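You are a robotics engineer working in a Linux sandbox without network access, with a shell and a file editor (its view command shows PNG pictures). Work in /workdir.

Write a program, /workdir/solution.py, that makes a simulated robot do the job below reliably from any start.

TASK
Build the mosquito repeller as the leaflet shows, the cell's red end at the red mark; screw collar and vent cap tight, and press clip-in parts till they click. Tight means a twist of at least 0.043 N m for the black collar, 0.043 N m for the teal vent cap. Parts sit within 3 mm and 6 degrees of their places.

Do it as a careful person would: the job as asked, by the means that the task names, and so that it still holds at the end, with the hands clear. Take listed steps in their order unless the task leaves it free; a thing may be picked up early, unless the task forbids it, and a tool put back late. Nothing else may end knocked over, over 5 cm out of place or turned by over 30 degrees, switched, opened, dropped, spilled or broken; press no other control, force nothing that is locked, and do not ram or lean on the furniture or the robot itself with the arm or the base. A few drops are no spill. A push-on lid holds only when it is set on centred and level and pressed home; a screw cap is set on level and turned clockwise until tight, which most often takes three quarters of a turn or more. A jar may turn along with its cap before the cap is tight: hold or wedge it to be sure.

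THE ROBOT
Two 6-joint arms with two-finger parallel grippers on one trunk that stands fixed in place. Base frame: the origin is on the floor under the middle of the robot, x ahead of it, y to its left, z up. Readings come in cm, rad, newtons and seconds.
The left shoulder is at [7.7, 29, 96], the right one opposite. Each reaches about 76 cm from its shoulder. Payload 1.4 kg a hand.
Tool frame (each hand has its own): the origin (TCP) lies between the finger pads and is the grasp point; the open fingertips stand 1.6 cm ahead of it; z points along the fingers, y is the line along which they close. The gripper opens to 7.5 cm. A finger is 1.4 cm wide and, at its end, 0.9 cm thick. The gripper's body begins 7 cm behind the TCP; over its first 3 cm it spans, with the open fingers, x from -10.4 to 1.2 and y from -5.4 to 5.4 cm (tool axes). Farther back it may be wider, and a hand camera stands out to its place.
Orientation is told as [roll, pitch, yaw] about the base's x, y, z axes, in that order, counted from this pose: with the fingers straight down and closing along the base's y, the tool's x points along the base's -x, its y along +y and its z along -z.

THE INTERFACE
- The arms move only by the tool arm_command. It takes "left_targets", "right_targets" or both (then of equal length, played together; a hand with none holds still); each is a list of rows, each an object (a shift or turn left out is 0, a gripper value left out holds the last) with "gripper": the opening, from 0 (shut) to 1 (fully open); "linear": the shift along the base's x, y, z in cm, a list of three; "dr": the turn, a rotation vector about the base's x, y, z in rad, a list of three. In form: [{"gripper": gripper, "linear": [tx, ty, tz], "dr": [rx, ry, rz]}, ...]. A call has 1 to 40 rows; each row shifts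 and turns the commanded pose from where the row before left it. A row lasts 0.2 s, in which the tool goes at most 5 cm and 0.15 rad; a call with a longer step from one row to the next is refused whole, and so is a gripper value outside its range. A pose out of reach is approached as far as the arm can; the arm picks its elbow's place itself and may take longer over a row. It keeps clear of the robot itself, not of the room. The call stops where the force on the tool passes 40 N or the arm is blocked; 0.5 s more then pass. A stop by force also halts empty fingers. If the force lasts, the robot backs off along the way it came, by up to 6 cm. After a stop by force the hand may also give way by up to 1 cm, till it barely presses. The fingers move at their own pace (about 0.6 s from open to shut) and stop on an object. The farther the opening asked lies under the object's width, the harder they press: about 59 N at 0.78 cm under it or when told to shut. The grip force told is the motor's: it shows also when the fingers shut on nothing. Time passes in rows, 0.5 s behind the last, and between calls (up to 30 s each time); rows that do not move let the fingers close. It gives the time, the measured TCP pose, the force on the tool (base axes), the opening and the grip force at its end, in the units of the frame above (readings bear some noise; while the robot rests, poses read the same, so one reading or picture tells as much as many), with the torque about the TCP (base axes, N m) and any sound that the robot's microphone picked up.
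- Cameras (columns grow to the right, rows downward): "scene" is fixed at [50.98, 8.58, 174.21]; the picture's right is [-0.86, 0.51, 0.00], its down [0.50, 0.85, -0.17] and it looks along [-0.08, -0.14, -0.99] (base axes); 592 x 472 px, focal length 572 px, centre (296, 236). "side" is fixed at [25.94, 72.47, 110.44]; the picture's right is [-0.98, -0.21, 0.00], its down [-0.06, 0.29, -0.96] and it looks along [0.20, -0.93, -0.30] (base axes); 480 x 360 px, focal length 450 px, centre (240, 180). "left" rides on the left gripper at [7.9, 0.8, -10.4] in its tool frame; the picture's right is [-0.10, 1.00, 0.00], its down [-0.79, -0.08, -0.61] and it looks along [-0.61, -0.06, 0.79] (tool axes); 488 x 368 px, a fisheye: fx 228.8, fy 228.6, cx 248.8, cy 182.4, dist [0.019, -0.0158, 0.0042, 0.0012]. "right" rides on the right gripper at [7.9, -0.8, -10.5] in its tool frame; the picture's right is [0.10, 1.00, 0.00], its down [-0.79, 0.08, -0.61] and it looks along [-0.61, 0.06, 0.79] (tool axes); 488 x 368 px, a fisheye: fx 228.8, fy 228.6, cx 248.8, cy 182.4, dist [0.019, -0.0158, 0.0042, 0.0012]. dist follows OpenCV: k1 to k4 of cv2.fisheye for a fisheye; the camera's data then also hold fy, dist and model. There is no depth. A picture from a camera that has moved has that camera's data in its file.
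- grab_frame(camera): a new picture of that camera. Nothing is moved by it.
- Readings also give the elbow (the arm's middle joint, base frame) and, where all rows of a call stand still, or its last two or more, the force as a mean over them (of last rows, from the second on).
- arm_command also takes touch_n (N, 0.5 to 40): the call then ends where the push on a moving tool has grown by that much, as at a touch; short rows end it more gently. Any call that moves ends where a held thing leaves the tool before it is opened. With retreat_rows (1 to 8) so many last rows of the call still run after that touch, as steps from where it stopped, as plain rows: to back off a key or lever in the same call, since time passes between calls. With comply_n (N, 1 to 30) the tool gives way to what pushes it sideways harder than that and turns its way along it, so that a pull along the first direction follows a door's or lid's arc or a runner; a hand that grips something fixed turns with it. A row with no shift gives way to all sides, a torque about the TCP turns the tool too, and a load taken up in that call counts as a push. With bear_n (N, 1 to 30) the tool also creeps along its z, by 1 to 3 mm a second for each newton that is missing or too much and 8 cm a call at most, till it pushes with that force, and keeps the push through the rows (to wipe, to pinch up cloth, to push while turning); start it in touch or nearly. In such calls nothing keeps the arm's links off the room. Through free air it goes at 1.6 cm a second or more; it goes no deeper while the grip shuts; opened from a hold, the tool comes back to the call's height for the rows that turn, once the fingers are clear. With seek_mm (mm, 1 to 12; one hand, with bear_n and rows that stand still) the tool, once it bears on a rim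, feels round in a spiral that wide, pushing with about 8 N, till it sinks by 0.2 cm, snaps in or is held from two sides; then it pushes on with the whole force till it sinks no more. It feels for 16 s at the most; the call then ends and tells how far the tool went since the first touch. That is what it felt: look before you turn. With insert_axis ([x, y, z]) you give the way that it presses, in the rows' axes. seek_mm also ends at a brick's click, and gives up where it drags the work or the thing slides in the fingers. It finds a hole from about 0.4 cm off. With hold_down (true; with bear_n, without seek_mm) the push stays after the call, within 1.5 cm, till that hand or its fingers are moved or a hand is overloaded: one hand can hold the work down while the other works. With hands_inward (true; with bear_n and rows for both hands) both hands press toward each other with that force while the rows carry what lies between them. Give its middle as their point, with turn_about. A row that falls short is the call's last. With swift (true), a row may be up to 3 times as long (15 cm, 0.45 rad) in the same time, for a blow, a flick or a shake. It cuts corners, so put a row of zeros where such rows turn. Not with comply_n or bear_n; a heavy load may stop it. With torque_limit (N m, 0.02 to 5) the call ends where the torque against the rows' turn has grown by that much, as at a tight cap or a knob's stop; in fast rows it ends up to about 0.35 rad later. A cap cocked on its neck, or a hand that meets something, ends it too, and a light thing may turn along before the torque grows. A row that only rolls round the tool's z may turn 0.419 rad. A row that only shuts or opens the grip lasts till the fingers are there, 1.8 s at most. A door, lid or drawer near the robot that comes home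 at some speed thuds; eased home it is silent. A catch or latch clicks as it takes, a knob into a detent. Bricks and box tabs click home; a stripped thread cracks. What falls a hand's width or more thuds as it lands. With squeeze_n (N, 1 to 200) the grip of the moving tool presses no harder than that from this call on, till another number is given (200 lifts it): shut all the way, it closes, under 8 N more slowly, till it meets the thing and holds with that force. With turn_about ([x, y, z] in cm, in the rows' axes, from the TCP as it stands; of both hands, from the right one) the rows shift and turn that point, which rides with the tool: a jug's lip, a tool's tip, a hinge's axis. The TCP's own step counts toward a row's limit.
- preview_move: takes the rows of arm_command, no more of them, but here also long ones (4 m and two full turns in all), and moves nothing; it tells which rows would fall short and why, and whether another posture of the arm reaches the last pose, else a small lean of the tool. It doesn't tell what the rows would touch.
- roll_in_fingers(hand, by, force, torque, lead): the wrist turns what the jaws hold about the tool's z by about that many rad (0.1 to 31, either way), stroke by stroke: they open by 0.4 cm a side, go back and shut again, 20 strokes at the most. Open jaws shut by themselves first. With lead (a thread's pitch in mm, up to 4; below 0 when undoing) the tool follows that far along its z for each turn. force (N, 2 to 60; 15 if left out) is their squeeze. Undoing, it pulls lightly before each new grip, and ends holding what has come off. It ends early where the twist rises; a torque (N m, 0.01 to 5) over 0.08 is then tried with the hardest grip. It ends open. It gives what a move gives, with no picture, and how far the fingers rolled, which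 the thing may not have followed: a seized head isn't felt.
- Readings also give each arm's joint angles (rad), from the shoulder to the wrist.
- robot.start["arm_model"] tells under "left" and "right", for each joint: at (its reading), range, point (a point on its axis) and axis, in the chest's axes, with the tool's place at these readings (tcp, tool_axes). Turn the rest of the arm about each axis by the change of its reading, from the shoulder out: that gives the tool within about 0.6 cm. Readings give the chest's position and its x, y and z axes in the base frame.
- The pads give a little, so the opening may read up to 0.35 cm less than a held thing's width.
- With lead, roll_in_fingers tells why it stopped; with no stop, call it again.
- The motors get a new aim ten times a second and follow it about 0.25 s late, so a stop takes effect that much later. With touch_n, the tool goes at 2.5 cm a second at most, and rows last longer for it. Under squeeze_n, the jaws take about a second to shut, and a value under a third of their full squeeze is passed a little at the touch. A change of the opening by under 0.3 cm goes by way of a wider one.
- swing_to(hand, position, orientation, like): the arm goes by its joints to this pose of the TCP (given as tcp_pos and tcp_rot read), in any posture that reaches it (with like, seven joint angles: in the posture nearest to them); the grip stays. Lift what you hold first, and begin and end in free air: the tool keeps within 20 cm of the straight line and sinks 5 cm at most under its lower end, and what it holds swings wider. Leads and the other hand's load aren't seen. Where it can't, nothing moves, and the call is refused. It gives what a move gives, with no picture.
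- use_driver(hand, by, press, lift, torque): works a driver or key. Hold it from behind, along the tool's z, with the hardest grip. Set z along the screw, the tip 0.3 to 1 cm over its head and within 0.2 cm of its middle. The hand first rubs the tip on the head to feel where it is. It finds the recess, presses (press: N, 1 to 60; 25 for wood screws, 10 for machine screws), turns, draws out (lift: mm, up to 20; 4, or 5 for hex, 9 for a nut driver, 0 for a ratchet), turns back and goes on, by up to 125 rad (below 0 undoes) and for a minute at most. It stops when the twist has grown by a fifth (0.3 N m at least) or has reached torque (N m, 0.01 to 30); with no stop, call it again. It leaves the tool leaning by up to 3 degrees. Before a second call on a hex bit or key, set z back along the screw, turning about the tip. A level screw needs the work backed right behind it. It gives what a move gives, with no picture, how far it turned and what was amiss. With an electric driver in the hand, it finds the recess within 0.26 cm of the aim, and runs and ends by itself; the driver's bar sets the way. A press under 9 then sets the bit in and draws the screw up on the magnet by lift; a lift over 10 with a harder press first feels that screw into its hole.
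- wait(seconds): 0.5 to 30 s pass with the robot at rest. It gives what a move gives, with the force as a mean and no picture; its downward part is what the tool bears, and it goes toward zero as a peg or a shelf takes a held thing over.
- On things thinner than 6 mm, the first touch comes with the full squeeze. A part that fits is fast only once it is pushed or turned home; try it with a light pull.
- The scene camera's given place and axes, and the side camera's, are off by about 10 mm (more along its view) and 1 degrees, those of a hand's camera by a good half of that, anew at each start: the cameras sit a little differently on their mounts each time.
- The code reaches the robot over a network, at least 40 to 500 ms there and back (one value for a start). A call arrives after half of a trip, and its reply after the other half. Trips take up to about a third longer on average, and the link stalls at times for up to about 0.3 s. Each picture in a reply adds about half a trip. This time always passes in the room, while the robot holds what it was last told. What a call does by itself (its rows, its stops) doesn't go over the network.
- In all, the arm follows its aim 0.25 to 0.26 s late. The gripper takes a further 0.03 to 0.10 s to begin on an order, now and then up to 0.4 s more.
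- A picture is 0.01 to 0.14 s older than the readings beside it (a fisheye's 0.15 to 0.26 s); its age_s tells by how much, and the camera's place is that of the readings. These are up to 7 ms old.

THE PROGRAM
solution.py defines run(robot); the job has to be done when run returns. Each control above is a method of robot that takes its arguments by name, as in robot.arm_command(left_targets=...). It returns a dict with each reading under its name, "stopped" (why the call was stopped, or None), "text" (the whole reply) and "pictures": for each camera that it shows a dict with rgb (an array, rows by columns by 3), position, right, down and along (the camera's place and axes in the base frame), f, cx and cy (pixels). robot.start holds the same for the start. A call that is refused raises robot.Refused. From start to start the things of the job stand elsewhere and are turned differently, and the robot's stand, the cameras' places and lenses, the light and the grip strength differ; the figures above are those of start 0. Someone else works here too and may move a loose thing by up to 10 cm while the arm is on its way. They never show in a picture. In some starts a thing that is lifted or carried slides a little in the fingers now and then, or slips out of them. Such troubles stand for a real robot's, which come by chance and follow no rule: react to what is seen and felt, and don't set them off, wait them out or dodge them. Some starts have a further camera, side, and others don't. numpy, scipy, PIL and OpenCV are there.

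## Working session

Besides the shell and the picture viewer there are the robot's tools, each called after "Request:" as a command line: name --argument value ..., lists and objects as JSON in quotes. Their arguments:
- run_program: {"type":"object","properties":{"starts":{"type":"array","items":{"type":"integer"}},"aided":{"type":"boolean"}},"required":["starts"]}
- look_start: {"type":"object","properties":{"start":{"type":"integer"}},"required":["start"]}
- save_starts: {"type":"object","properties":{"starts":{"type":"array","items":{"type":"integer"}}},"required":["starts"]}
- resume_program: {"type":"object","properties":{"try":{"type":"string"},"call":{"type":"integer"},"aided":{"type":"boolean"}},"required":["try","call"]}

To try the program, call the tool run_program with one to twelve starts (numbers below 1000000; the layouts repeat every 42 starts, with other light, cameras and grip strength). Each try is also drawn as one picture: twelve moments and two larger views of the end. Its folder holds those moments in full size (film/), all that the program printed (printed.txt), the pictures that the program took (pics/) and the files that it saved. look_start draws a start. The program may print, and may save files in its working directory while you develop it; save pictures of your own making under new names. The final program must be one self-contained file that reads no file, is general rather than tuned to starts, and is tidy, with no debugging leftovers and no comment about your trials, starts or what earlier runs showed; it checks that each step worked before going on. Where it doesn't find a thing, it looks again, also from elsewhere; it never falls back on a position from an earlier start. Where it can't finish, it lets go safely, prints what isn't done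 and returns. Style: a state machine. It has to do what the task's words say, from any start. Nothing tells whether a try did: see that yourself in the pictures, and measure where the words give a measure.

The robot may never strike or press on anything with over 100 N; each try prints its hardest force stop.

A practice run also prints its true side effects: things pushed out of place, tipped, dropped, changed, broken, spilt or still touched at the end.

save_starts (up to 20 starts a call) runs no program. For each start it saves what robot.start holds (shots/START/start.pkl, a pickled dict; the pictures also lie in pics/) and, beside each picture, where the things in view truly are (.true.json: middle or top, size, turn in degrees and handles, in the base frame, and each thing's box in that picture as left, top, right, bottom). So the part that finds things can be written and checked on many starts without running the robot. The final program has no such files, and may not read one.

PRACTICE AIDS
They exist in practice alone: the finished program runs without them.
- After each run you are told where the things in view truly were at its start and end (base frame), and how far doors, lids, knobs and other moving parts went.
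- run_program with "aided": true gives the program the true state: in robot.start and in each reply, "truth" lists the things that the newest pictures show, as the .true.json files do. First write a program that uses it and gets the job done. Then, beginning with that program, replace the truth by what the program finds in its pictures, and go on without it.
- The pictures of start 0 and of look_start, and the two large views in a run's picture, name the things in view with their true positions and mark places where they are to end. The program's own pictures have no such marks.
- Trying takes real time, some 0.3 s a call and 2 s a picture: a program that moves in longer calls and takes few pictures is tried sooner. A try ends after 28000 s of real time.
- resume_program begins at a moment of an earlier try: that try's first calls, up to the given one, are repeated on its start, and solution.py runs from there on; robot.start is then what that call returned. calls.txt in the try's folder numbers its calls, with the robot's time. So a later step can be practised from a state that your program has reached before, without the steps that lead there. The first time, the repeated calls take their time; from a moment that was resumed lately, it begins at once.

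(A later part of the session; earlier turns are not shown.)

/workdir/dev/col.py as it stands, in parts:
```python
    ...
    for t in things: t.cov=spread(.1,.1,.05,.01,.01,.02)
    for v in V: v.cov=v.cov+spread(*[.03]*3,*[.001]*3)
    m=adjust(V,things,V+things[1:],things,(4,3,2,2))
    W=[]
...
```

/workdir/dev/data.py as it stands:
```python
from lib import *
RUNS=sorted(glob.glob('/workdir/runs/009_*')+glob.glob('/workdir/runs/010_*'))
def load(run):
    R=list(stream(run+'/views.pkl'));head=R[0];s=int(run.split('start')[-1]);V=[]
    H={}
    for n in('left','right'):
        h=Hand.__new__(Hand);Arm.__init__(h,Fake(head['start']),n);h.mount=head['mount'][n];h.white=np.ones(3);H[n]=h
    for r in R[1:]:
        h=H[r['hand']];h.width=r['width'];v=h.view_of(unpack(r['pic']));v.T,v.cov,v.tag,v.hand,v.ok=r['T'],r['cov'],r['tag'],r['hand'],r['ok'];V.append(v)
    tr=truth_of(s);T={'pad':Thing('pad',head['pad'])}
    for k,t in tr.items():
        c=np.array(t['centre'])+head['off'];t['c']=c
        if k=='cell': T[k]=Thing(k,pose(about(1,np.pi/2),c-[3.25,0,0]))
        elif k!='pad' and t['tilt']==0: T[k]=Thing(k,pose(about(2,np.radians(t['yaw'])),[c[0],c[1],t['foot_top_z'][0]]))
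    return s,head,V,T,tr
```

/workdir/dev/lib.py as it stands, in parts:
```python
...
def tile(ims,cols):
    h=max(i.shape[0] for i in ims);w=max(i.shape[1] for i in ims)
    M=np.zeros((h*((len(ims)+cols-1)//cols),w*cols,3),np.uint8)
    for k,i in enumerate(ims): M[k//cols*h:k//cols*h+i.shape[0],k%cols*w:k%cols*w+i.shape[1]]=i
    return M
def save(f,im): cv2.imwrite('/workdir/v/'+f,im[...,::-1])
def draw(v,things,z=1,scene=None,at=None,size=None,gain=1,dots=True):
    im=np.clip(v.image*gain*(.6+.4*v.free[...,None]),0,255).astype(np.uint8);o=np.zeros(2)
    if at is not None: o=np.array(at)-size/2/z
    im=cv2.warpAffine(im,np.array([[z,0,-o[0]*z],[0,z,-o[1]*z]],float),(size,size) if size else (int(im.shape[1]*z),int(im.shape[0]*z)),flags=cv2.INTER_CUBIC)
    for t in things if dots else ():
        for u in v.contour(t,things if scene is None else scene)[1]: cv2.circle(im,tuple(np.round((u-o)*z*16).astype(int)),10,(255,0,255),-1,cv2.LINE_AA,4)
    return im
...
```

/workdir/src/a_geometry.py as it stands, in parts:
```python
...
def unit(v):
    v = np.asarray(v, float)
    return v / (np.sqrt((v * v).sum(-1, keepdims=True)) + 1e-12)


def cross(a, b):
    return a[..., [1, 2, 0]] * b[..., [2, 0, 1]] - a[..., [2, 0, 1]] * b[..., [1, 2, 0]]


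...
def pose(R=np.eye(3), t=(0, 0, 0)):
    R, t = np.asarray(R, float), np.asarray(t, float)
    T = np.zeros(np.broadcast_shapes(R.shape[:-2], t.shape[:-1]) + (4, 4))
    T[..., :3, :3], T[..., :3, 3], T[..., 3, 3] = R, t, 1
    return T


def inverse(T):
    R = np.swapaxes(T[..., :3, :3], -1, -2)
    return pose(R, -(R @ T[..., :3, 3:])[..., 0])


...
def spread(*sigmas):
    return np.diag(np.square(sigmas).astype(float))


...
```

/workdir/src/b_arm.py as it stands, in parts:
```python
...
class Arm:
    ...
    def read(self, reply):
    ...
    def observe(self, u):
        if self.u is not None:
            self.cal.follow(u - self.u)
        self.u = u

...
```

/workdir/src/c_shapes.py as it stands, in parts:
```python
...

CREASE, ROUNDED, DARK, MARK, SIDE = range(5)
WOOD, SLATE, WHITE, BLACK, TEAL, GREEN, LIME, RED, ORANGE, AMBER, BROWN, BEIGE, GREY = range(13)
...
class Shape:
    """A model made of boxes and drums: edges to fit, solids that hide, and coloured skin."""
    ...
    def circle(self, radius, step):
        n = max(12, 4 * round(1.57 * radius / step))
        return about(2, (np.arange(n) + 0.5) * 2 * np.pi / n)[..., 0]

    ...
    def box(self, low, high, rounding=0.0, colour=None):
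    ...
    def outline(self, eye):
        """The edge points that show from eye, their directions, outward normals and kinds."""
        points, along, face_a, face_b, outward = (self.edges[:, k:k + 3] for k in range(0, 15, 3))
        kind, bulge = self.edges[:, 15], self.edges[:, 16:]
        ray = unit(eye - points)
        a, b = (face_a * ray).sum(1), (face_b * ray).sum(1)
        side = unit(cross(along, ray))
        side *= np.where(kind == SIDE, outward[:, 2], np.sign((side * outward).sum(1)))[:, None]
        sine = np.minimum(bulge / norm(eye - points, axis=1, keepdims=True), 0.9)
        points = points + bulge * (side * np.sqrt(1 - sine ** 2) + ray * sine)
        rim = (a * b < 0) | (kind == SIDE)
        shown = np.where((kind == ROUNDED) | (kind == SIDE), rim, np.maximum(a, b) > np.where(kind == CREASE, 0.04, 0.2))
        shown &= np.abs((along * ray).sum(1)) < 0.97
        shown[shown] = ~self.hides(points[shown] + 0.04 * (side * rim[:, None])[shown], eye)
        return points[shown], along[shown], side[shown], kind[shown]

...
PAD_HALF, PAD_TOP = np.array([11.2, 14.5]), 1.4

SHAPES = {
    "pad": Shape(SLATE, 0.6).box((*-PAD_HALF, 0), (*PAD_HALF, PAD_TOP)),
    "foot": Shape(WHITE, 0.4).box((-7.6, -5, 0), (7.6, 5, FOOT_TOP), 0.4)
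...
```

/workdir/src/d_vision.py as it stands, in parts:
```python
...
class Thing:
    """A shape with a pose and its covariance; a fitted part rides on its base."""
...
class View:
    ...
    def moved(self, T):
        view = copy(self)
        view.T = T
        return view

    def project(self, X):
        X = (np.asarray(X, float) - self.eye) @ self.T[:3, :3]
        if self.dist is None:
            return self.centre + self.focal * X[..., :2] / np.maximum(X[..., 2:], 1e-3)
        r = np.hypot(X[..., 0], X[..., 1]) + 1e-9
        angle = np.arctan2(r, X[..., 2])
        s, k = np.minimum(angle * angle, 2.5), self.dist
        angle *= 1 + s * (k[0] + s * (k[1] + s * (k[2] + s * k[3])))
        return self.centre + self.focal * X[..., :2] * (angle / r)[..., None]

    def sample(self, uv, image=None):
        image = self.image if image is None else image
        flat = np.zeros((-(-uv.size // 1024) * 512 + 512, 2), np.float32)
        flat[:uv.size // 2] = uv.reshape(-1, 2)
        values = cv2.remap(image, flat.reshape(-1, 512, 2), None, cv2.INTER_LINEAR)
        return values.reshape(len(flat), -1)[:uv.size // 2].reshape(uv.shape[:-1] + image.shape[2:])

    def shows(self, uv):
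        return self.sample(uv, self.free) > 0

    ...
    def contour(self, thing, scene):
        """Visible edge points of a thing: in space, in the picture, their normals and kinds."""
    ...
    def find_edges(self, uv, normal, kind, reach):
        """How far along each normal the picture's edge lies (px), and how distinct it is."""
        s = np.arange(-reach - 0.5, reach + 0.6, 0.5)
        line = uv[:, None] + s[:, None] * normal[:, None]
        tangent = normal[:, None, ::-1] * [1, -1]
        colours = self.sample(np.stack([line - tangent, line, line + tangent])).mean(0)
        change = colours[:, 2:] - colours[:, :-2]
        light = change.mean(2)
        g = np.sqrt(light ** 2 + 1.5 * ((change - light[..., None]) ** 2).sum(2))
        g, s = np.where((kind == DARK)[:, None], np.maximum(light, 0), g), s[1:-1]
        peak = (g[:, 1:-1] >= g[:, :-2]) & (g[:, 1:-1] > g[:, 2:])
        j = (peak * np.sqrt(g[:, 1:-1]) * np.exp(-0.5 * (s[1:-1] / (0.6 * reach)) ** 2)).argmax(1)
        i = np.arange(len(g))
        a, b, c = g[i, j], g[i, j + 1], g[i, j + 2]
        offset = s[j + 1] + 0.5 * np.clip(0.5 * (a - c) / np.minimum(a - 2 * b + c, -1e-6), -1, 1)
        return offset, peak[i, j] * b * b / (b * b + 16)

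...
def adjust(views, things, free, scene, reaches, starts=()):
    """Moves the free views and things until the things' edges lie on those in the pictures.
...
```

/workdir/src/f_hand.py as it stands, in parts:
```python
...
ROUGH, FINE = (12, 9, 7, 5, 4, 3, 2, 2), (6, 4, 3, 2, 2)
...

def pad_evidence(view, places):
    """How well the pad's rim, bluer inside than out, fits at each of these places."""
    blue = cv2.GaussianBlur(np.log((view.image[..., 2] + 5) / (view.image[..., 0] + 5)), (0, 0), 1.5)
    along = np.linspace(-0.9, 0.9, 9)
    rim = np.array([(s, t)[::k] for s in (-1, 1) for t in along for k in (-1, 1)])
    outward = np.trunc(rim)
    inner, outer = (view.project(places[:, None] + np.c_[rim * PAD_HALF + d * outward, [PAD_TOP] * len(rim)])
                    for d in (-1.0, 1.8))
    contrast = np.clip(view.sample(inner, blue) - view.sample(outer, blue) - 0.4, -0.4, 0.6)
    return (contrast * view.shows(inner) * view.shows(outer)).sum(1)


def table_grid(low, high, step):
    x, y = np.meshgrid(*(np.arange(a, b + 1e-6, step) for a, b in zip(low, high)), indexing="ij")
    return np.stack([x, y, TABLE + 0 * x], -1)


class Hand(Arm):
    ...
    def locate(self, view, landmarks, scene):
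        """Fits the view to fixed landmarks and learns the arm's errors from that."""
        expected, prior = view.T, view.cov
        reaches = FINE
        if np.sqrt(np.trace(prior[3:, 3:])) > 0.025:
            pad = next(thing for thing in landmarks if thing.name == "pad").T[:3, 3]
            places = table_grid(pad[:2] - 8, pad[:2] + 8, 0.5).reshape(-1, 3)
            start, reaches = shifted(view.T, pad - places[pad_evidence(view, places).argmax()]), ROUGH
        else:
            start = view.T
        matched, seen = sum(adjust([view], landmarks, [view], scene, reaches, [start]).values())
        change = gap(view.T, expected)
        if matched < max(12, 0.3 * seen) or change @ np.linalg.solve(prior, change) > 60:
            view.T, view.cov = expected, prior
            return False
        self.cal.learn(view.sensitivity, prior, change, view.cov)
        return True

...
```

View /workdir/v/c.png

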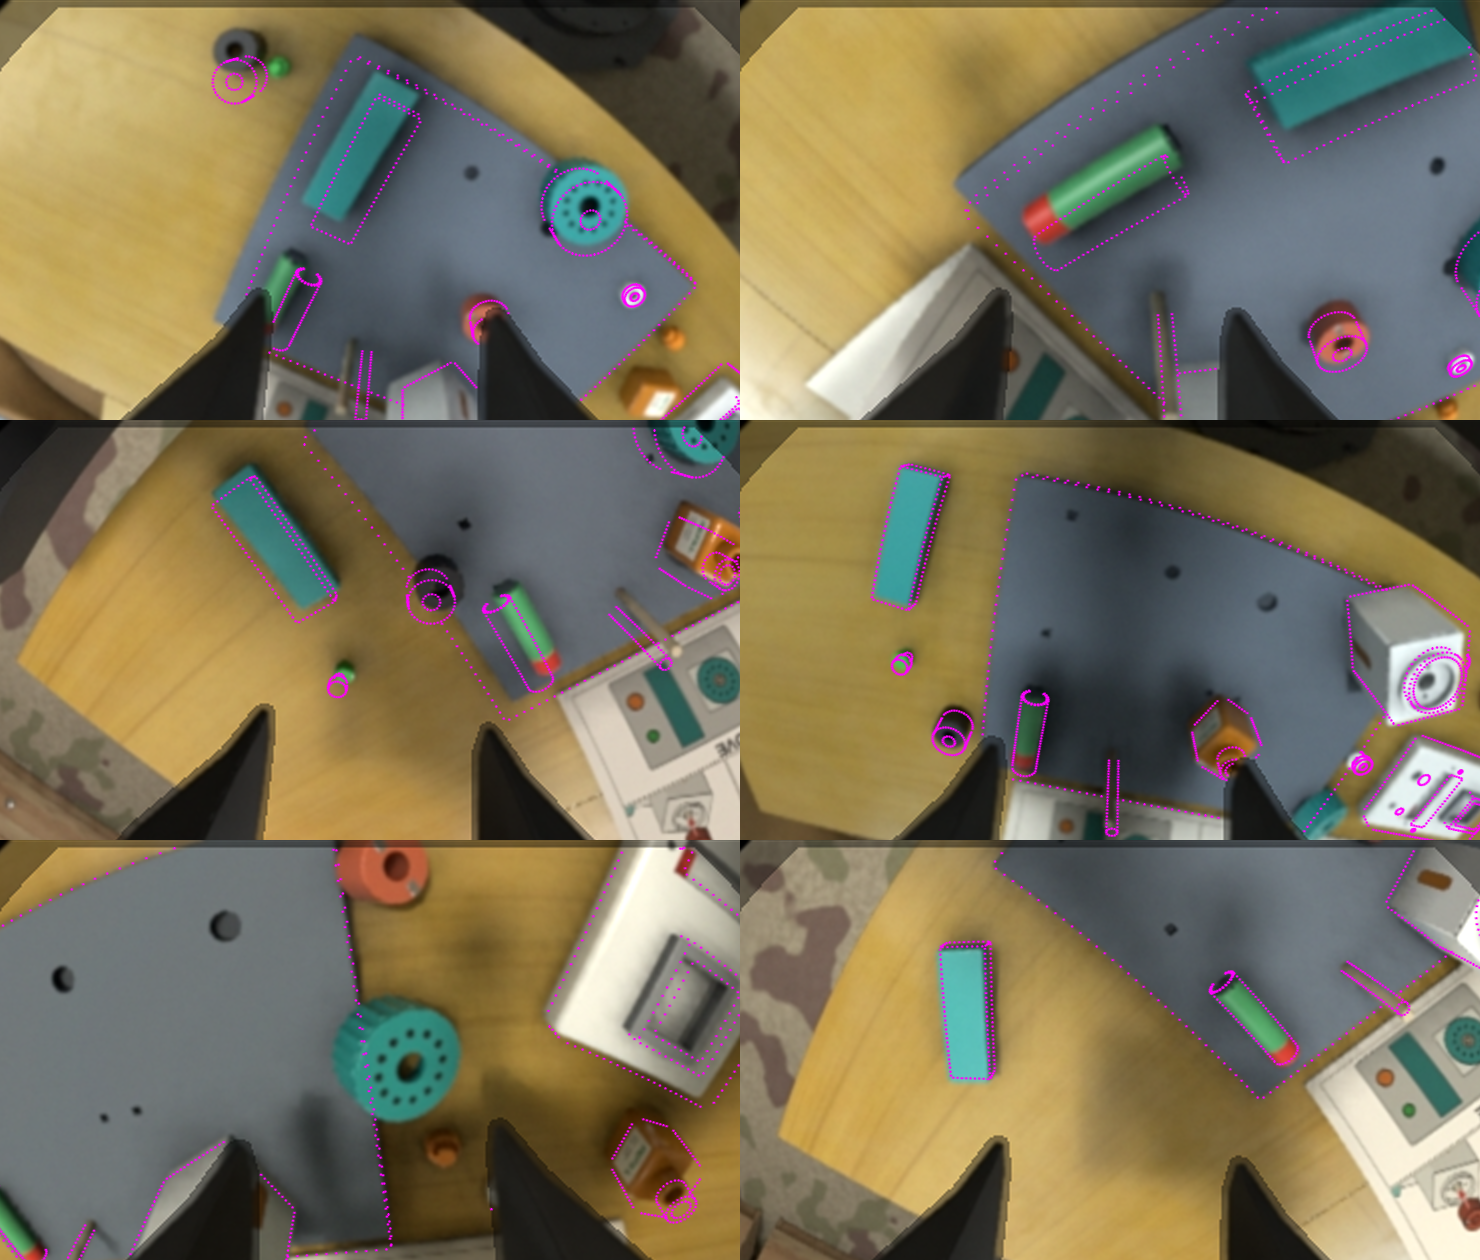

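```bash
cd /workdir; python3 - <<'E'
s=open('src/f_hand.py').read()
a=s.index("def pad_evidence");b=s.index("def table_grid")
s=s[:a]+'''def pad_evidence(view, cameras, margin):
    """How well the pad's rim, bluer inside than out, fits these camera poses (in the pad's frame)."""
    blue = np.log((view.image[..., 2] + 5) / (view.image[..., 0] + 5))
    rim = np.array([(s, t)[::k] for s in (-1, 1) for t in np.linspace(-0.92, 0.92, 12) for k in (-1, 1)])
    outward = np.trunc(rim)
    facing = ((cameras[:, None, :2, 3] - rim * PAD_HALF) * outward).sum(2) > 0
    uv = []
    for d, z in ((-margin, PAD_TOP), (margin, np.where(facing, 0, PAD_TOP)[..., None])):
        X = np.c_[rim * PAD_HALF + d * outward, [0] * len(rim)] + z * EZ
        uv.append(view.pixels((X - cameras[:, None, :3, 3]) @ cameras[:, :3, :3]))
    contrast = np.clip(view.sample(uv[0], blue) - view.sample(uv[1], blue) - 0.3, -0.3, 0.6)
    return (contrast * view.shows(uv[0]) * view.shows(uv[1])).sum(1)


def likely_cameras(view, pad):
    """Camera poses from which the pad looks as it does, by a search that narrows step by step."""
    rng, root = np.random.default_rng(0), np.linalg.cholesky(view.cov)
    best = np.zeros((1, 6))
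    for scale, margin in ((1.3, 1.6), (0.6, 1.1), (0.35, 0.7), (0.2, 0.45), (0.1, 0.3), (0.05, 0.25)):
        tries = np.vstack([best, best[rng.integers(len(best), size=2000)] + scale * rng.normal(size=(2000, 6))])
        d = tries @ root.T
        cameras = pose(Rotation.from_rotvec(d[:, 3:]).as_matrix() @ view.T[:3, :3], view.eye + d[:, :3])
        order = np.argsort(0.05 * (tries ** 2).sum(1) - pad_evidence(view, inverse(pad.T) @ cameras, margin))
        best = tries[order[:30]]
    return cameras[order[:30:6]]


'''+s[b:]
a=s.index("        expected, prior = view.T, view.cov");b=s.index("        change = gap(view.T, expected)")
s=s[:a]+'''        expected, prior = view.T, view.cov

        def fit(start):
            trial = view.moved(expected)
            return *sum(adjust([trial], landmarks, [trial], scene, FINE, [start]).values()), trial

        matched, seen, best = fit(expected)
        if matched < 0.55 * seen or np.trace(prior[3:, 3:]) > 0.02 ** 2:
            pad = next(thing for thing in landmarks if thing.name == "pad")
            fits = [(matched, seen, best), *map(fit, likely_cameras(view, pad))]
            matched, seen, best = max(fits, key=lambda f: f[0] - 0.3 * f[1])
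        view.T, view.cov, view.matched = best.T, best.cov, (matched, seen)
'''+s[b:]
s=s.replace("matched < max(12, 0.3 * seen)","matched < max(12, 0.4 * seen)")
open('src/f_hand.py','w').write(s)
s=open('src/d_vision.py').read()
s=s.replace('''        X = (np.asarray(X, float) - self.eye) @ self.T[:3, :3]
        if self.dist''','''        return self.pixels((np.asarray(X, float) - self.eye) @ self.T[:3, :3])

    def pixels(self, X):
        if self.dist''')
open('src/d_vision.py','w').write(s)
s=open('dev/data.py').read()
s=s.replace("v.T,v.cov,v.tag,v.hand,v.ok=r['T'],r['cov'],r['tag'],r['hand'],r['ok'];V.append(v)","v.tag,v.hand=r['tag'],r['hand'];e=v.T;v.ok=h.locate(v,[pad],[]);v.innov=gap(v.T,e);V.append(v)")
s=s.replace("h.width=r['width'];","h.width=r['width'];h.observe(r['u']);h.cal.side=r['side'];").replace("    H={}\n","    H={};pad=Thing('pad',head['pad'])\n")
open('dev/data.py','w').write(s)
E
cd dev; export OMP_NUM_THREADS=1 OPENBLAS_NUM_THREADS=1; cat > t8.py <<'E'
from data import *
for run in RUNS:
    s,head,V,T,tr=load(run);things=list(T.values())
    print(s,' '.join(f"{v.hand[0]}{'' if v.ok else '!'}{v.matched[0]/v.matched[1]:.2f}/{int(v.matched[1])}:{norm(v.innov[:3])*10:.0f}" for v in V))
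    T0=[v.T for v in V]
    for t in things: t.cov=spread(.05,.05,.05,.005,.005,.02)
    for v in V: v.cov=spread(*[.3]*3,*[.01]*3)
    m=adjust(V,things,V+things[1:],things,(7,5,4,3,2,2))
    print('    err mm',' '.join(f"{norm(gap(v.T,t)[:3])*10:.1f}" for v,t in zip(V,T0)),'| mean match',np.mean([a[0]/max(a[1],1) for a in m.values()]).round(2))
E
time python3 t8.py
```

```text
3 r0.78/197:6 r0.91/84:0 r0.84/145:1 r0.77/199:1 r0.71/92:1 r0.80/144:1 r0.76/87:1 r0.85/108:1 r0.77/118:0 r0.77/133:1 r0.71/187:4 r0.78/126:1 l0.62/244:12 l0.66/209:2 l0.54/195:7 l0.59/187:5
    err mm 0.2 0.2 1.0 0.9 0.6 0.2 0.7 0.3 0.3 0.5 2.3 2.4 10.1 12.7 5.6 5.8 | mean match 0.74
5 r0.77/147:7 r0.86/92:2 r0.78/146:1 r0.74/184:0 r0.88/73:1 r0.75/162:1 r0.87/92:1 r0.85/116:1 r0.60/192:3 r0.62/129:2 r0.86/51:2 r0.66/146:1 l0.76/190:8 l0.75/212:3 l0.68/187:2 l0.69/186:1 l0.64/159:1 l0.73/129:2
    err mm 1.7 1.4 0.9 1.4 2.1 0.3 1.5 1.0 1.5 0.9 1.5 0.8 2.3 2.5 1.8 1.9 2.4 1.5 | mean match 0.76
15 r0.78/142:17 r0.79/96:2 r0.79/136:2 r0.71/183:2 r0.71/131:4 r0.70/144:1 r0.79/96:2 r0.63/106:2 r0.76/97:5 r0.58/121:3 r0.67/130:2 r0.54/94:1 l0.71/223:20 l0.75/205:2 l0.69/186:1 l0.81/183:2 l0.67/129:2 l0.72/110:0 l0.72/89:1 l0.66/171:1
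    err mm 1.6 2.4 1.2 1.3 2.1 0.9 1.4 0.1 3.9 1.7 3.6 1.5 4.9 5.0 3.3 2.5 2.5 2.2 2.2 2.9 | mean match 0.78
19 r0.84/190:21 r0.82/79:2 r0.80/139:2 r0.79/182:1 r0.73/77:1 r0.74/185:1 r0.70/92:1 r0.83/115:1 r0.66/77:1 r0.71/161:1 r0.43/182:6 r0.41/184:2 l0.69/186:10 l0.84/191:5 l0.65/178:2 l0.74/159:2
    err mm 1.8 2.9 0.8 0.2 1.3 0.7 0.8 0.5 0.5 0.6 2.9 1.0 2.1 1.1 3.4 1.7 | mean match 0.74
2 r0.77/161:4 r0.75/94:1 r0.79/145:1 r0.82/185:1 r0.71/101:2 r0.74/100:2 r0.81/188:1 r0.78/135:1 r0.80/98:1 r0.73/172:2 l0.69/190:6 l0.66/213:4 l0.77/145:1 l0.73/184:2 l0.79/130:4 l0.49/67:2 l0.59/207:1 l0.74/135:1 l0.66/188:3 l0.72/85:1 l0.69/66:1 l0.53/123:2 l0.59/110:1 l0.53/204:0 l0.54/54:1 l0.64/147:1
    err mm 1.3 1.4 0.8 0.7 1.4 0.3 0.3 0.3 2.0 1.2 3.4 5.0 2.6 2.2 2.1 0.6 0.9 2.4 1.0 1.5 1.2 2.6 2.2 2.1 2.4 2.9 | mean match 0.75
23 r0.84/206:15 r0.61/80:3 r0.81/146:3 r0.86/195:2 r0.85/73:2 r0.87/159:1 r0.78/90:1 r0.89/114:2 r0.80/62:1 r0.83/178:4 r0.54/105:3 r0.75/62:2 l0.69/220:10 l0.76/246:4 l0.66/184:2 l0.71/167:2
    err mm 0.8 1.6 1.2 0.9 1.9 0.9 0.4 1.5 3.1 1.2 2.9 1.3 1.8 3.9 0.8 1.2 | mean match 0.72
24 r0.84/203:11 r0.93/91:2 r0.87/145:1 r0.84/185:1 r0.79/124:4 r0.60/61:1 r0.86/106:3 r0.86/94:2 r0.77/190:1 r0.84/96:1 r0.87/74:1 r0.72/171:1 l0.75/190:16 l0.77/204:3 l0.74/183:2 l0.83/184:2 l0.80/139:2 l0.63/93:1 l0.75/154:2 l0.68/57:0 l0.60/177:2 l0.67/229:1 l0.58/75:1 l0.70/155:1 l0.69/145:1 l0.81/93:1
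    err mm 1.1 1.5 0.6 0.6 2.2 2.5 0.8 0.5 2.5 2.0 1.8 2.2 0.8 3.5 0.5 0.7 1.4 1.3 0.9 2.1 0.6 2.0 1.4 3.3 0.7 1.4 | mean match 0.76
25 r0.89/146:22 r0.92/91:1 r0.92/146:2 r0.87/183:1 r0.91/75:1 r0.75/188:1 r0.92/92:1 r0.82/116:1 r0.89/102:0 r0.91/123:1 r0.77/200:2 r0.68/166:1 l0.82/188:20 l0.82/197:2 l0.80/178:1 l0.82/176:1 l0.66/141:1 l0.66/63:0
    err mm 1.2 0.5 0.8 0.1 1.1 0.4 0.6 0.4 0.8 0.2 1.1 1.6 1.1 2.2 1.5 1.3 2.3 0.8 | mean match 0.76
32 r0.83/213:31 r0.85/76:1 r0.82/143:2 r0.77/197:1 r0.62/89:4 r0.82/44:1 r0.81/91:1 r0.65/204:3 r0.53/94:2 r0.80/65:1 r0.74/157:3 r0.67/156:1 r0.79/93:0 r0.80/97:1 r0.83/121:0 r0.81/119:1 r0.69/170:2 r0.68/138:2 r0.68/147:0 r0.89/54:1 r0.65/119:1 r0.68/118:1 l0.73/245:17 l0.81/227:3 l0.67/198:2 l0.74/171:1 l0.81/59:1 l0.61/134:2
    err mm 1.0 0.8 0.8 0.7 3.5 3.1 5.7 1.0 3.4 1.6 1.4 0.9 1.1 0.8 1.3 0.8 2.0 2.5 2.2 1.7 1.4 1.1 1.2 1.1 0.3 0.5 2.3 1.2 | mean match 0.76
35 r0.87/203:29 r0.84/82:3 r0.80/147:3 r0.73/195:1 r0.86/75:0 r0.77/140:1 r0.78/92:2 r0.87/106:1 r0.86/61:1 r0.70/173:0
    err mm 1.1 0.8 1.4 0.7 2.0 0.3 1.6 0.6 0.9 0.9 | mean match 0.8
6 r0.70/199:23 r0.86/80:1 r0.75/150:2 r0.73/197:1 r0.80/108:1 r0.67/107:1 r0.80/65:3 r0.60/226:2 r0.76/74:1 r0.56/68:1 r0.72/198:1 r0.54/82:1 r0.79/66:1 r0.66/55:2 r0.87/47:1 r0.61/166:2 l0.68/185:23 l0.69/214:5 l0.65/186:0 l0.73/169:1 l0.50/104:1 l0.64/105:2 l0.51/68:3 l0.60/183:1 l!0.36/123:0 l0.57/71:2
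    err mm 1.9 2.2 1.2 1.3 1.4 0.6 3.8 2.6 1.4 2.4 1.9 1.5 2.7 2.4 1.8 1.8 0.9 1.7 0.8 0.6 1.4 1.3 2.6 1.7 2.6 2.2 | mean match 0.7
9 r0.79/152:5 r0.74/101:3 r0.73/144:1 r0.80/184:3 r0.77/75:2 r0.76/178:1 r0.67/93:1 r0.78/116:1 r0.66/187:2 r0.50/62:1 l0.73/185:4 l0.69/182:1 l0.81/142:2 l0.75/180:1 l0.54/122:3 l0.69/182:3 l0.52/134:2 l0.73/122:1 l0.64/173:1 l0.57/65:1
    err mm 1.1 3.3 1.3 0.9 0.5 0.5 0.5 0.9 1.9 2.7 4.6 4.7 2.2 2.2 5.2 3.6 2.8 2.8 1.1 1.9 | mean match 0.68
real	0m50.775s
user	0m49.781s
sys	0m0.976s
```

```bash
cd /workdir/dev; export OMP_NUM_THREADS=1 OPENBLAS_NUM_THREADS=1; cat > t7.py <<'E'
from data import *
ims=[]
for run,i in(('009_start3',12),('010_start9',10),):
    s,head,V,T,tr=load('/workdir/runs/'+run);v=V[i];print(s,v.tag,v.ok)
    ims.append(draw(v,list(T.values()),3,gain=1.5)[:560,100:1400])
save('c.png',tile(ims,1))
E
python3 t7.py
```

```text
3 survey True
9 survey True
```

View /workdir/v/c.png

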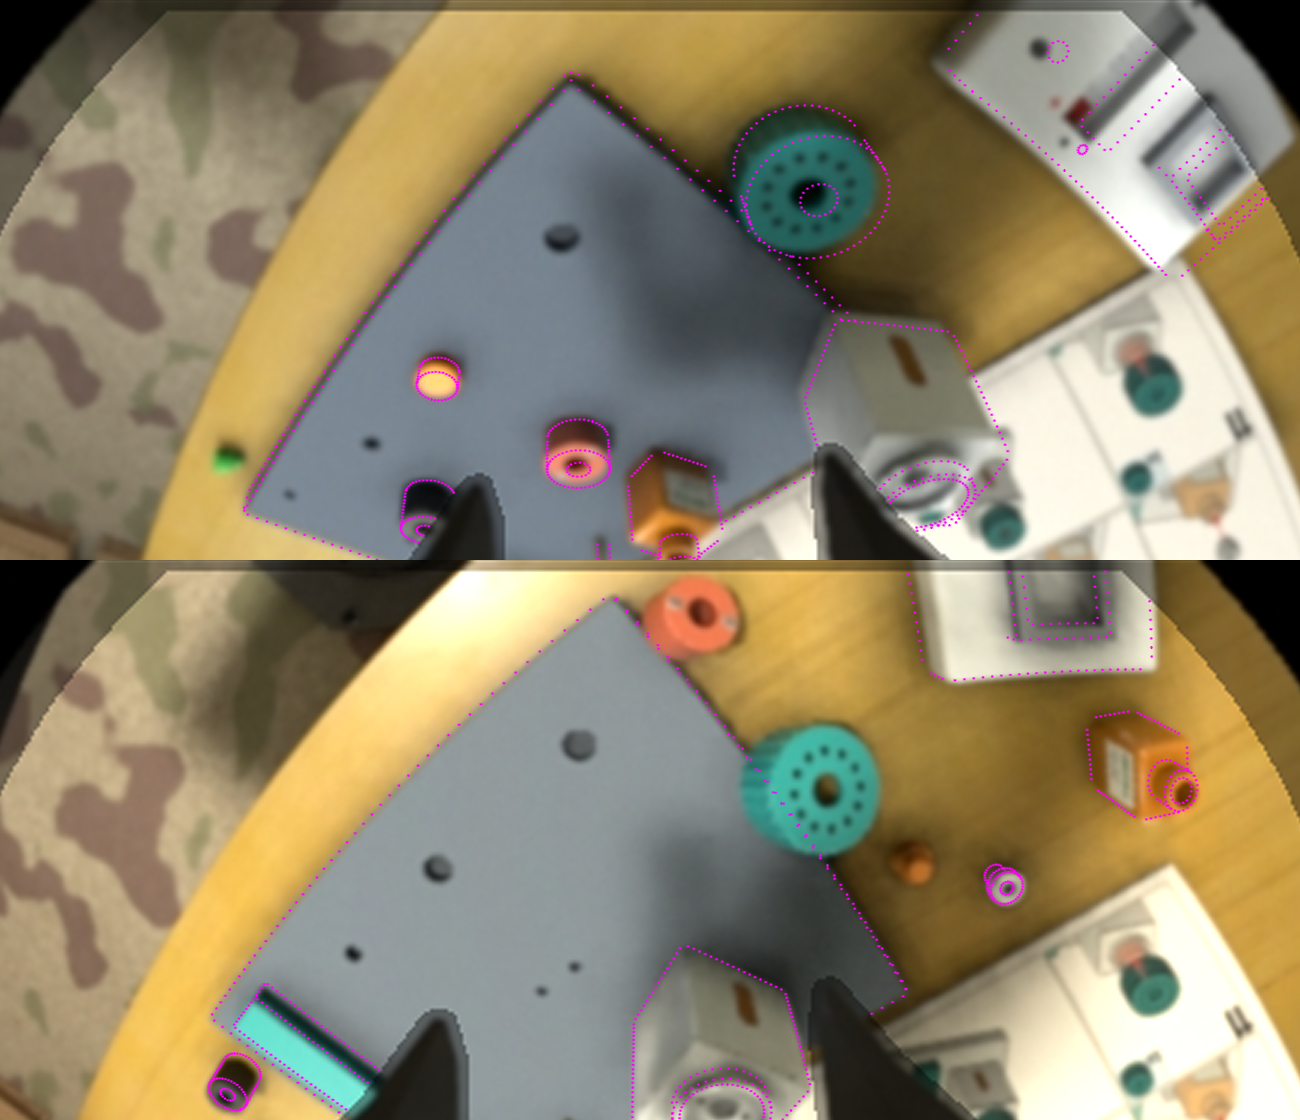

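```bash
cd /workdir; python3 - <<'E'
s=open('src/c_shapes.py').read()
s=s.replace("CREASE, ROUNDED, DARK, MARK, SIDE = range(5)","CREASE, ROUNDED, SIDE, MARK, DARK, LIGHT, COLD = range(7)")
s=s.replace('''        shown = np.where((kind == ROUNDED) | (kind == SIDE), rim, np.maximum(a, b) > np.where(kind == CREASE, 0.04, 0.2))
''','''        shown = np.maximum(a, b) > np.where((kind == MARK) | (kind == DARK), 0.2, 0.04)
        shown &= np.where(np.isin(kind, (ROUNDED, SIDE, COLD)), rim, True) | (kind == SIDE)
        shown = np.where(kind == SIDE, True, shown) & ~((kind == LIGHT) & (np.minimum(a, b) < 0.2))
''')
s=s.replace('''        shown = np.maximum(a, b) > np.where((kind == MARK) | (kind == DARK), 0.2, 0.04)
        shown &= np.where(np.isin(kind, (ROUNDED, SIDE, COLD)), rim, True) | (kind == SIDE)
        shown = np.where(kind == SIDE, True, shown) & ~((kind == LIGHT) & (np.minimum(a, b) < 0.2))
''','''        shown = np.choose(kind, [np.maximum(a, b) > 0.04, rim, rim, a > 0.2, a > 0.2, np.minimum(a, b) > 0.2, rim])
''')
s=s.replace("kind, bulge = self.edges[:, 15], self.edges[:, 16:]","kind, bulge = self.edges[:, 15].astype(int), self.edges[:, 16:]")
s=s.replace('''SHAPES = {
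    "pad": Shape(SLATE, 0.6).box((*-PAD_HALF, 0), (*PAD_HALF, PAD_TOP)),''','''
def pad_shape():
    """The pad is colder in colour than the wood around it, and lighter on top than at its sides."""
    shape = Shape(SLATE, 0.6).box((*-PAD_HALF, 0), (*PAD_HALF, PAD_TOP))
    rim = shape.edges[shape.edges[:, 5] == 0]
    rim[:, 14], rim[:, 15] = 0, COLD
    top = rim[rim[:, 2] > 1]
    top[:, 15] = LIGHT
    shape.edges = np.vstack([rim, top])
    return shape


SHAPES = {
    "pad": pad_shape(),''')
open('src/c_shapes.py','w').write(s)
s=open('src/d_vision.py').read()
s=s.replace('''        g, s = np.where((kind == DARK)[:, None], np.maximum(light, 0), g), s[1:-1]
''','''        signed = np.maximum([light, -light, 0.7 * (change[..., 0] - change[..., 2])], 0)
        g, s = np.choose(kind[:, None], [g, g, g, g, *signed]), s[1:-1]
''')
open('src/d_vision.py','w').write(s)
E
cd dev; export OMP_NUM_THREADS=1 OPENBLAS_NUM_THREADS=1; cat > t8.py <<'E'
from data import *
A=[]
for run in RUNS[int(sys.argv[1])::2]:
    s,head,V,T,tr=load(run);things=list(T.values())
    T0=[v.T for v in V]
    for t in things: t.cov=spread(.05,.05,.03,.005,.005,.02)
    for v in V: v.cov=spread(*[.3]*3,*[.01]*3)
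    m=adjust(V,things,V+things[1:],things,(7,5,4,3,2,2))
    E=np.array([gap(t@inverse(head['mount'][v.hand]),v.T@inverse(head['mount'][v.hand])) for v,t in zip(V,T0)])*[10,10,10,57,57,57];A+=list(E)
    print(s,'fail',sum(not v.ok for v in V),'minmatch %.2f'%min(v.matched[0]/v.matched[1] for v in V),'dz',' '.join(f"{e[2]:.1f}" for e in E),'| match',np.mean([a[0]/max(a[1],1) for a in m.values()]).round(2))
print(np.mean(A,0),np.std(A,0))
E
python3 t8.py 0 > /tmp/o0 & python3 t8.py 1; wait; cat /tmp/o0
```

```text
5 fail 0 minmatch 0.52 dz -0.9 -1.0 -0.3 -0.6 0.9 -0.0 -0.1 0.0 0.7 -0.3 0.3 0.5 0.2 2.7 0.7 0.4 0.9 1.2 | match 0.75
19 fail 2 minmatch 0.38 dz 0.2 1.2 -0.1 0.0 0.8 -0.0 -0.0 -0.2 -0.2 0.2 1.5 1.2 -0.6 1.4 0.2 0.8 | match 0.73
23 fail 0 minmatch 0.55 dz -0.3 0.5 -0.3 -0.3 0.6 -0.1 0.3 -0.3 0.5 0.7 0.8 -0.1 1.2 2.3 0.2 0.2 | match 0.76
25 fail 0 minmatch 0.55 dz -0.7 -0.2 -0.2 -0.0 0.3 -0.0 0.1 -0.1 0.2 -0.0 0.4 0.2 -0.4 1.3 0.1 0.3 0.3 0.8 | match 0.75
35 fail 0 minmatch 0.62 dz -0.4 0.1 -0.6 -1.0 1.2 -0.1 -0.0 -0.1 -0.0 0.2 | match 0.8
9 fail 0 minmatch 0.40 dz -0.8 -1.5 -0.7 -0.7 0.3 0.1 0.4 0.2 -0.3 1.0 1.6 2.6 0.4 1.1 2.5 0.9 0.8 0.9 0.5 0.6 | match 0.68
[ 0.08 -0.01  0.3   0.07  0.01  0.01] [0.68 0.61 0.75 0.14 0.18 0.07]
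3 fail 0 minmatch 0.54 dz -0.6 -0.3 -0.3 -0.9 -0.2 0.1 0.2 -0.0 0.3 -0.2 0.6 0.7 3.1 5.1 0.9 1.7 | match 0.74
15 fail 0 minmatch 0.50 dz -1.0 -2.0 -0.3 -0.6 -0.5 -0.4 0.2 -0.1 0.2 1.5 0.0 1.3 0.4 1.1 0.5 0.6 0.7 1.3 1.1 1.3 | match 0.77
2 fail 0 minmatch 0.43 dz -0.7 -0.8 -0.3 -0.3 0.4 -0.0 -0.1 0.1 -0.3 0.6 1.5 2.8 0.9 1.3 1.1 1.3 1.5 1.3 0.6 0.4 1.7 1.8 0.9 2.3 2.2 2.8 | match 0.75
24 fail 0 minmatch 0.51 dz -0.5 -1.2 -0.3 -0.2 0.3 0.1 0.2 -0.0 0.4 0.6 -1.1 0.1 -0.3 1.5 0.0 0.5 0.8 0.1 0.7 1.1 1.0 1.5 1.3 2.5 0.4 0.2 | match 0.75
32 fail 0 minmatch 0.45 dz -0.1 0.5 -0.3 -0.6 1.5 -0.4 -0.3 1.0 0.8 0.3 0.3 -0.2 0.0 0.0 0.2 0.1 0.4 -1.0 2.5 0.8 0.4 -0.0 1.4 2.6 0.6 1.1 3.1 2.3 | match 0.75
6 fail 1 minmatch 0.30 dz -0.9 -0.6 -1.0 -0.1 0.4 0.1 -0.1 0.8 -0.2 1.0 1.7 0.9 -0.6 0.1 0.3 0.3 0.6 2.8 0.5 0.3 0.7 -0.2 2.2 2.0 3.0 2.6 | match 0.7
[ 0.08 -0.09  0.58  0.12  0.08  0.02] [0.58 0.44 1.06 0.17 0.2  0.07]
```

```bash
cd /workdir/dev; export OMP_NUM_THREADS=1 OPENBLAS_NUM_THREADS=1; sed -i 's/(4,3,2,2))/(7,5,4,3,2,2))/; s/v.cov=v.cov+spread(\*\[.03\]\*3,\*\[.001\]\*3)/v.cov=spread(*[.3]*3,*[.01]*3)/' col.py; python3 col.py >/dev/null; cat > col2.py <<'E'
from lib import *
R=np.load('col.npy');CN='WOOD SLATE WHITE BLACK TEAL GREEN LIME RED ORANGE AMBER BROWN BEIGE GREY'.split()
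R=R[np.isfinite(R).all(1)]
def feat(c,w):
    l=np.log(c/w*75+12);return np.c_[l[:,0]-l[:,1],l[:,2]-l[:,1],l.mean(1)-np.log(87)]
F=feat(R[:,:3],R[:,3:6]);cols=[(160,130,50),(90,100,130),(255,255,255),(70,70,70),(0,200,200),(0,140,60),(100,255,0),(255,0,0),(255,160,0),(170,80,0),(255,110,130),(230,210,170),(150,150,150)]
im=np.zeros((700,1700,3),np.uint8);rng=np.random.default_rng(0)
for c,n in enumerate(CN):
    f=F[R[:,9]==c];print(n,len(f),np.median(f,0),np.percentile(f,10,0),np.percentile(f,90,0))
    for p in f[rng.integers(len(f),size=1500)]:
        cv2.circle(im,(int(400+p[0]*350),int(200-p[1]*350)),1,cols[c],-1);cv2.circle(im,(int(1300+(p[0]-p[1])*200),int(300-p[2]*220)),1,cols[c],-1)
save('c.png',im)
E
python3 col2.py
```

```text
WOOD 38263 [ 0.25 -0.58  0.05] [ 0.18 -0.69 -0.49] [ 0.28 -0.34  0.37]
SLATE 57689 [-0.  0.  0.] [-0.02 -0.03 -0.43] [0.02 0.01 0.13]
WHITE 31433 [ 0.08 -0.11  0.23] [ 0.06 -0.21 -0.26] [ 0.14 -0.08  0.73]
BLACK 3589 [ 0.07 -0.08 -0.83] [-0.02 -0.41 -1.4 ] [ 0.19  0.   -0.36]
TEAL 13176 [-0.61 -0.09  0.01] [-0.77 -0.14 -0.73] [-0.37 -0.06  0.34]
GREEN 4800 [-0.45 -0.41 -0.01] [-0.52 -0.46 -0.39] [-0.27 -0.34  0.29]
LIME 1060 [-0.64 -0.75 -0.09] [-0.77 -0.86 -0.56] [-0.46 -0.64  0.35]
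RED 904 [ 0.91 -0.19 -0.12] [ 0.67 -0.25 -0.49] [ 1.06 -0.11  0.19]
ORANGE 2411 [ 0.54 -0.9   0.22] [ 0.46 -1.09 -0.3 ] [ 0.59 -0.56  0.41]
AMBER 9551 [ 0.42 -0.57 -0.43] [ 0.19 -0.96 -0.85] [ 0.52 -0.22  0.06]
BROWN 5079 [ 0.53 -0.23 -0.06] [ 0.38 -0.33 -0.73] [ 0.62 -0.13  0.29]
BEIGE 5148 [ 0.14 -0.22 -0.1 ] [ 0.1  -0.27 -0.48] [ 0.17 -0.16  0.44]
GREY 1653 [ 0.06 -0.07  0.03] [ 0.04 -0.09 -0.4 ] [ 0.08 -0.05  0.39]
```

View /workdir/v/c.png

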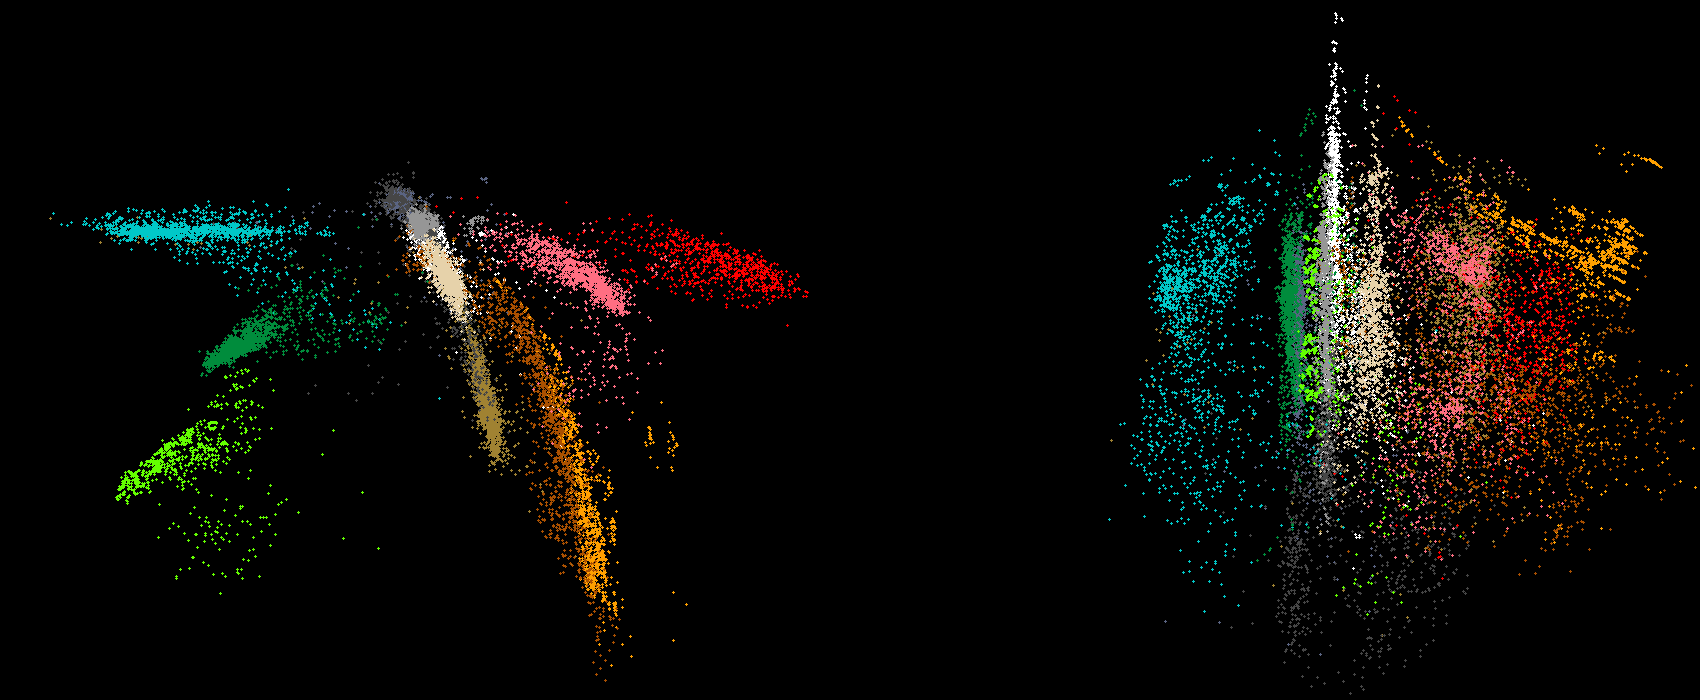

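```bash
cd /workdir/dev; export OMP_NUM_THREADS=1 OPENBLAS_NUM_THREADS=1; cat >> data.py <<'E'
def cached(run):
    f=run+'/cache.pkl'
    if not os.path.exists(f):
        s,head,V,T,tr=load(run);things=list(T.values());own=[(v.T,v.cov) for v in V]
        for t in things: t.cov=spread(.05,.05,.03,.005,.005,.02)
        for v in V: v.cov=spread(*[.3]*3,*[.01]*3)
        adjust(V,things,V+things[1:],things,(7,5,4,3,2,2))
        for v,o in zip(V,own): v.own=o;v.image=v.image.astype(np.float16)
        pickle.dump((s,head,V,{k:t.T for k,t in T.items()},tr),open(f,'wb'))
    s,head,V,T,tr=pickle.load(open(f,'rb'))
    for v in V: v.image=v.image.astype(np.float32)
    return s,head,V,{k:Thing(k,t) for k,t in T.items()},tr
def closeup(v,X,size,n=260,things=(),gain=None):
    z=unit(X-v.eye);r=unit(np.cross(z,EZ));dn=np.cross(z,r);a,b=np.meshgrid(*[np.linspace(-size,size,n)]*2)
    uv=v.project(X+a[...,None]*r+b[...,None]*dn).astype(np.float32);im=cv2.remap(v.image,uv,None,cv2.INTER_CUBIC)
    im=np.clip(im*(gain or 230/np.percentile(im,99)),0,255).astype(np.uint8)
    for t in things:
        P=v.contour(t,things)[0]-v.eye;P=P*(norm(X-v.eye)/(P@z))[:,None]
        for p in P: cv2.circle(im,tuple(np.round((np.array([p@r,p@dn])/size+1)/2*(n-1)*16).astype(int)),12,(255,0,255),-1,cv2.LINE_AA,4)
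    return im
E
cat > t9.py <<'E'
from data import *
for r in RUNS[int(sys.argv[1])::2]: cached(r)
E
python3 t9.py 0 & python3 t9.py 1; wait; cat > t7.py <<'E'
from data import *
ims=[]
for run,k,size in(('010_start2','holder',1.5),('010_start9','button',1.6),('010_start15','button',1.6),('010_start32','lens',1.5),('010_start15','lens',1.5),('009_start5','collar',2.2),('010_start32','collar',2.2),('010_start19','ring',2.4),('010_start24','cover',5),('009_start5','cover',5),('010_start25','shell',5.5),('009_start5','refill',4)):
    s,head,V,T,tr=cached('/workdir/runs/'+run);print(s,k,tr[k]['tilt'],tr[k]['size'],tr[k]['foot_top_z'])
    ims+=([closeup(v,tr[k]['c'],size) for v in V if v.tag==k]+[np.zeros((9,9,3),np.uint8)]*2)[:2]
save('c.png',tile(ims,6))
E
python3 t7.py
```

```text
2 holder 68 [1.7, 1.6, 1.4] [74.8, 76.8]
9 button 180 [1.8, 1.8, 1.6] [75.0, 76.6]
15 button 90 [1.8, 1.8, 1.6] [74.6, 77.1]
32 lens 90 [1.3, 1.3, 1.6] [74.9, 76.4]
15 lens 180 [1.3, 1.3, 1.6] [75.0, 76.6]
5 collar 90 [2.7, 2.6, 2.2] [74.6, 78.0]
32 collar 90 [2.7, 2.6, 2.2] [74.6, 78.0]
19 ring 90 [2.9, 2.8, 2.2] [75.0, 77.8]
24 cover 180 [2.7, 8.8, 1.9] [75.0, 76.9]
5 cover 35 [2.7, 8.8, 1.9] [74.6, 77.7]
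25 shell 90 [5.6, 5.0, 7.4] [75.0, 82.4]
5 refill 90 [3.6, 3.0, 5.4] [75.0, 78.0]
```

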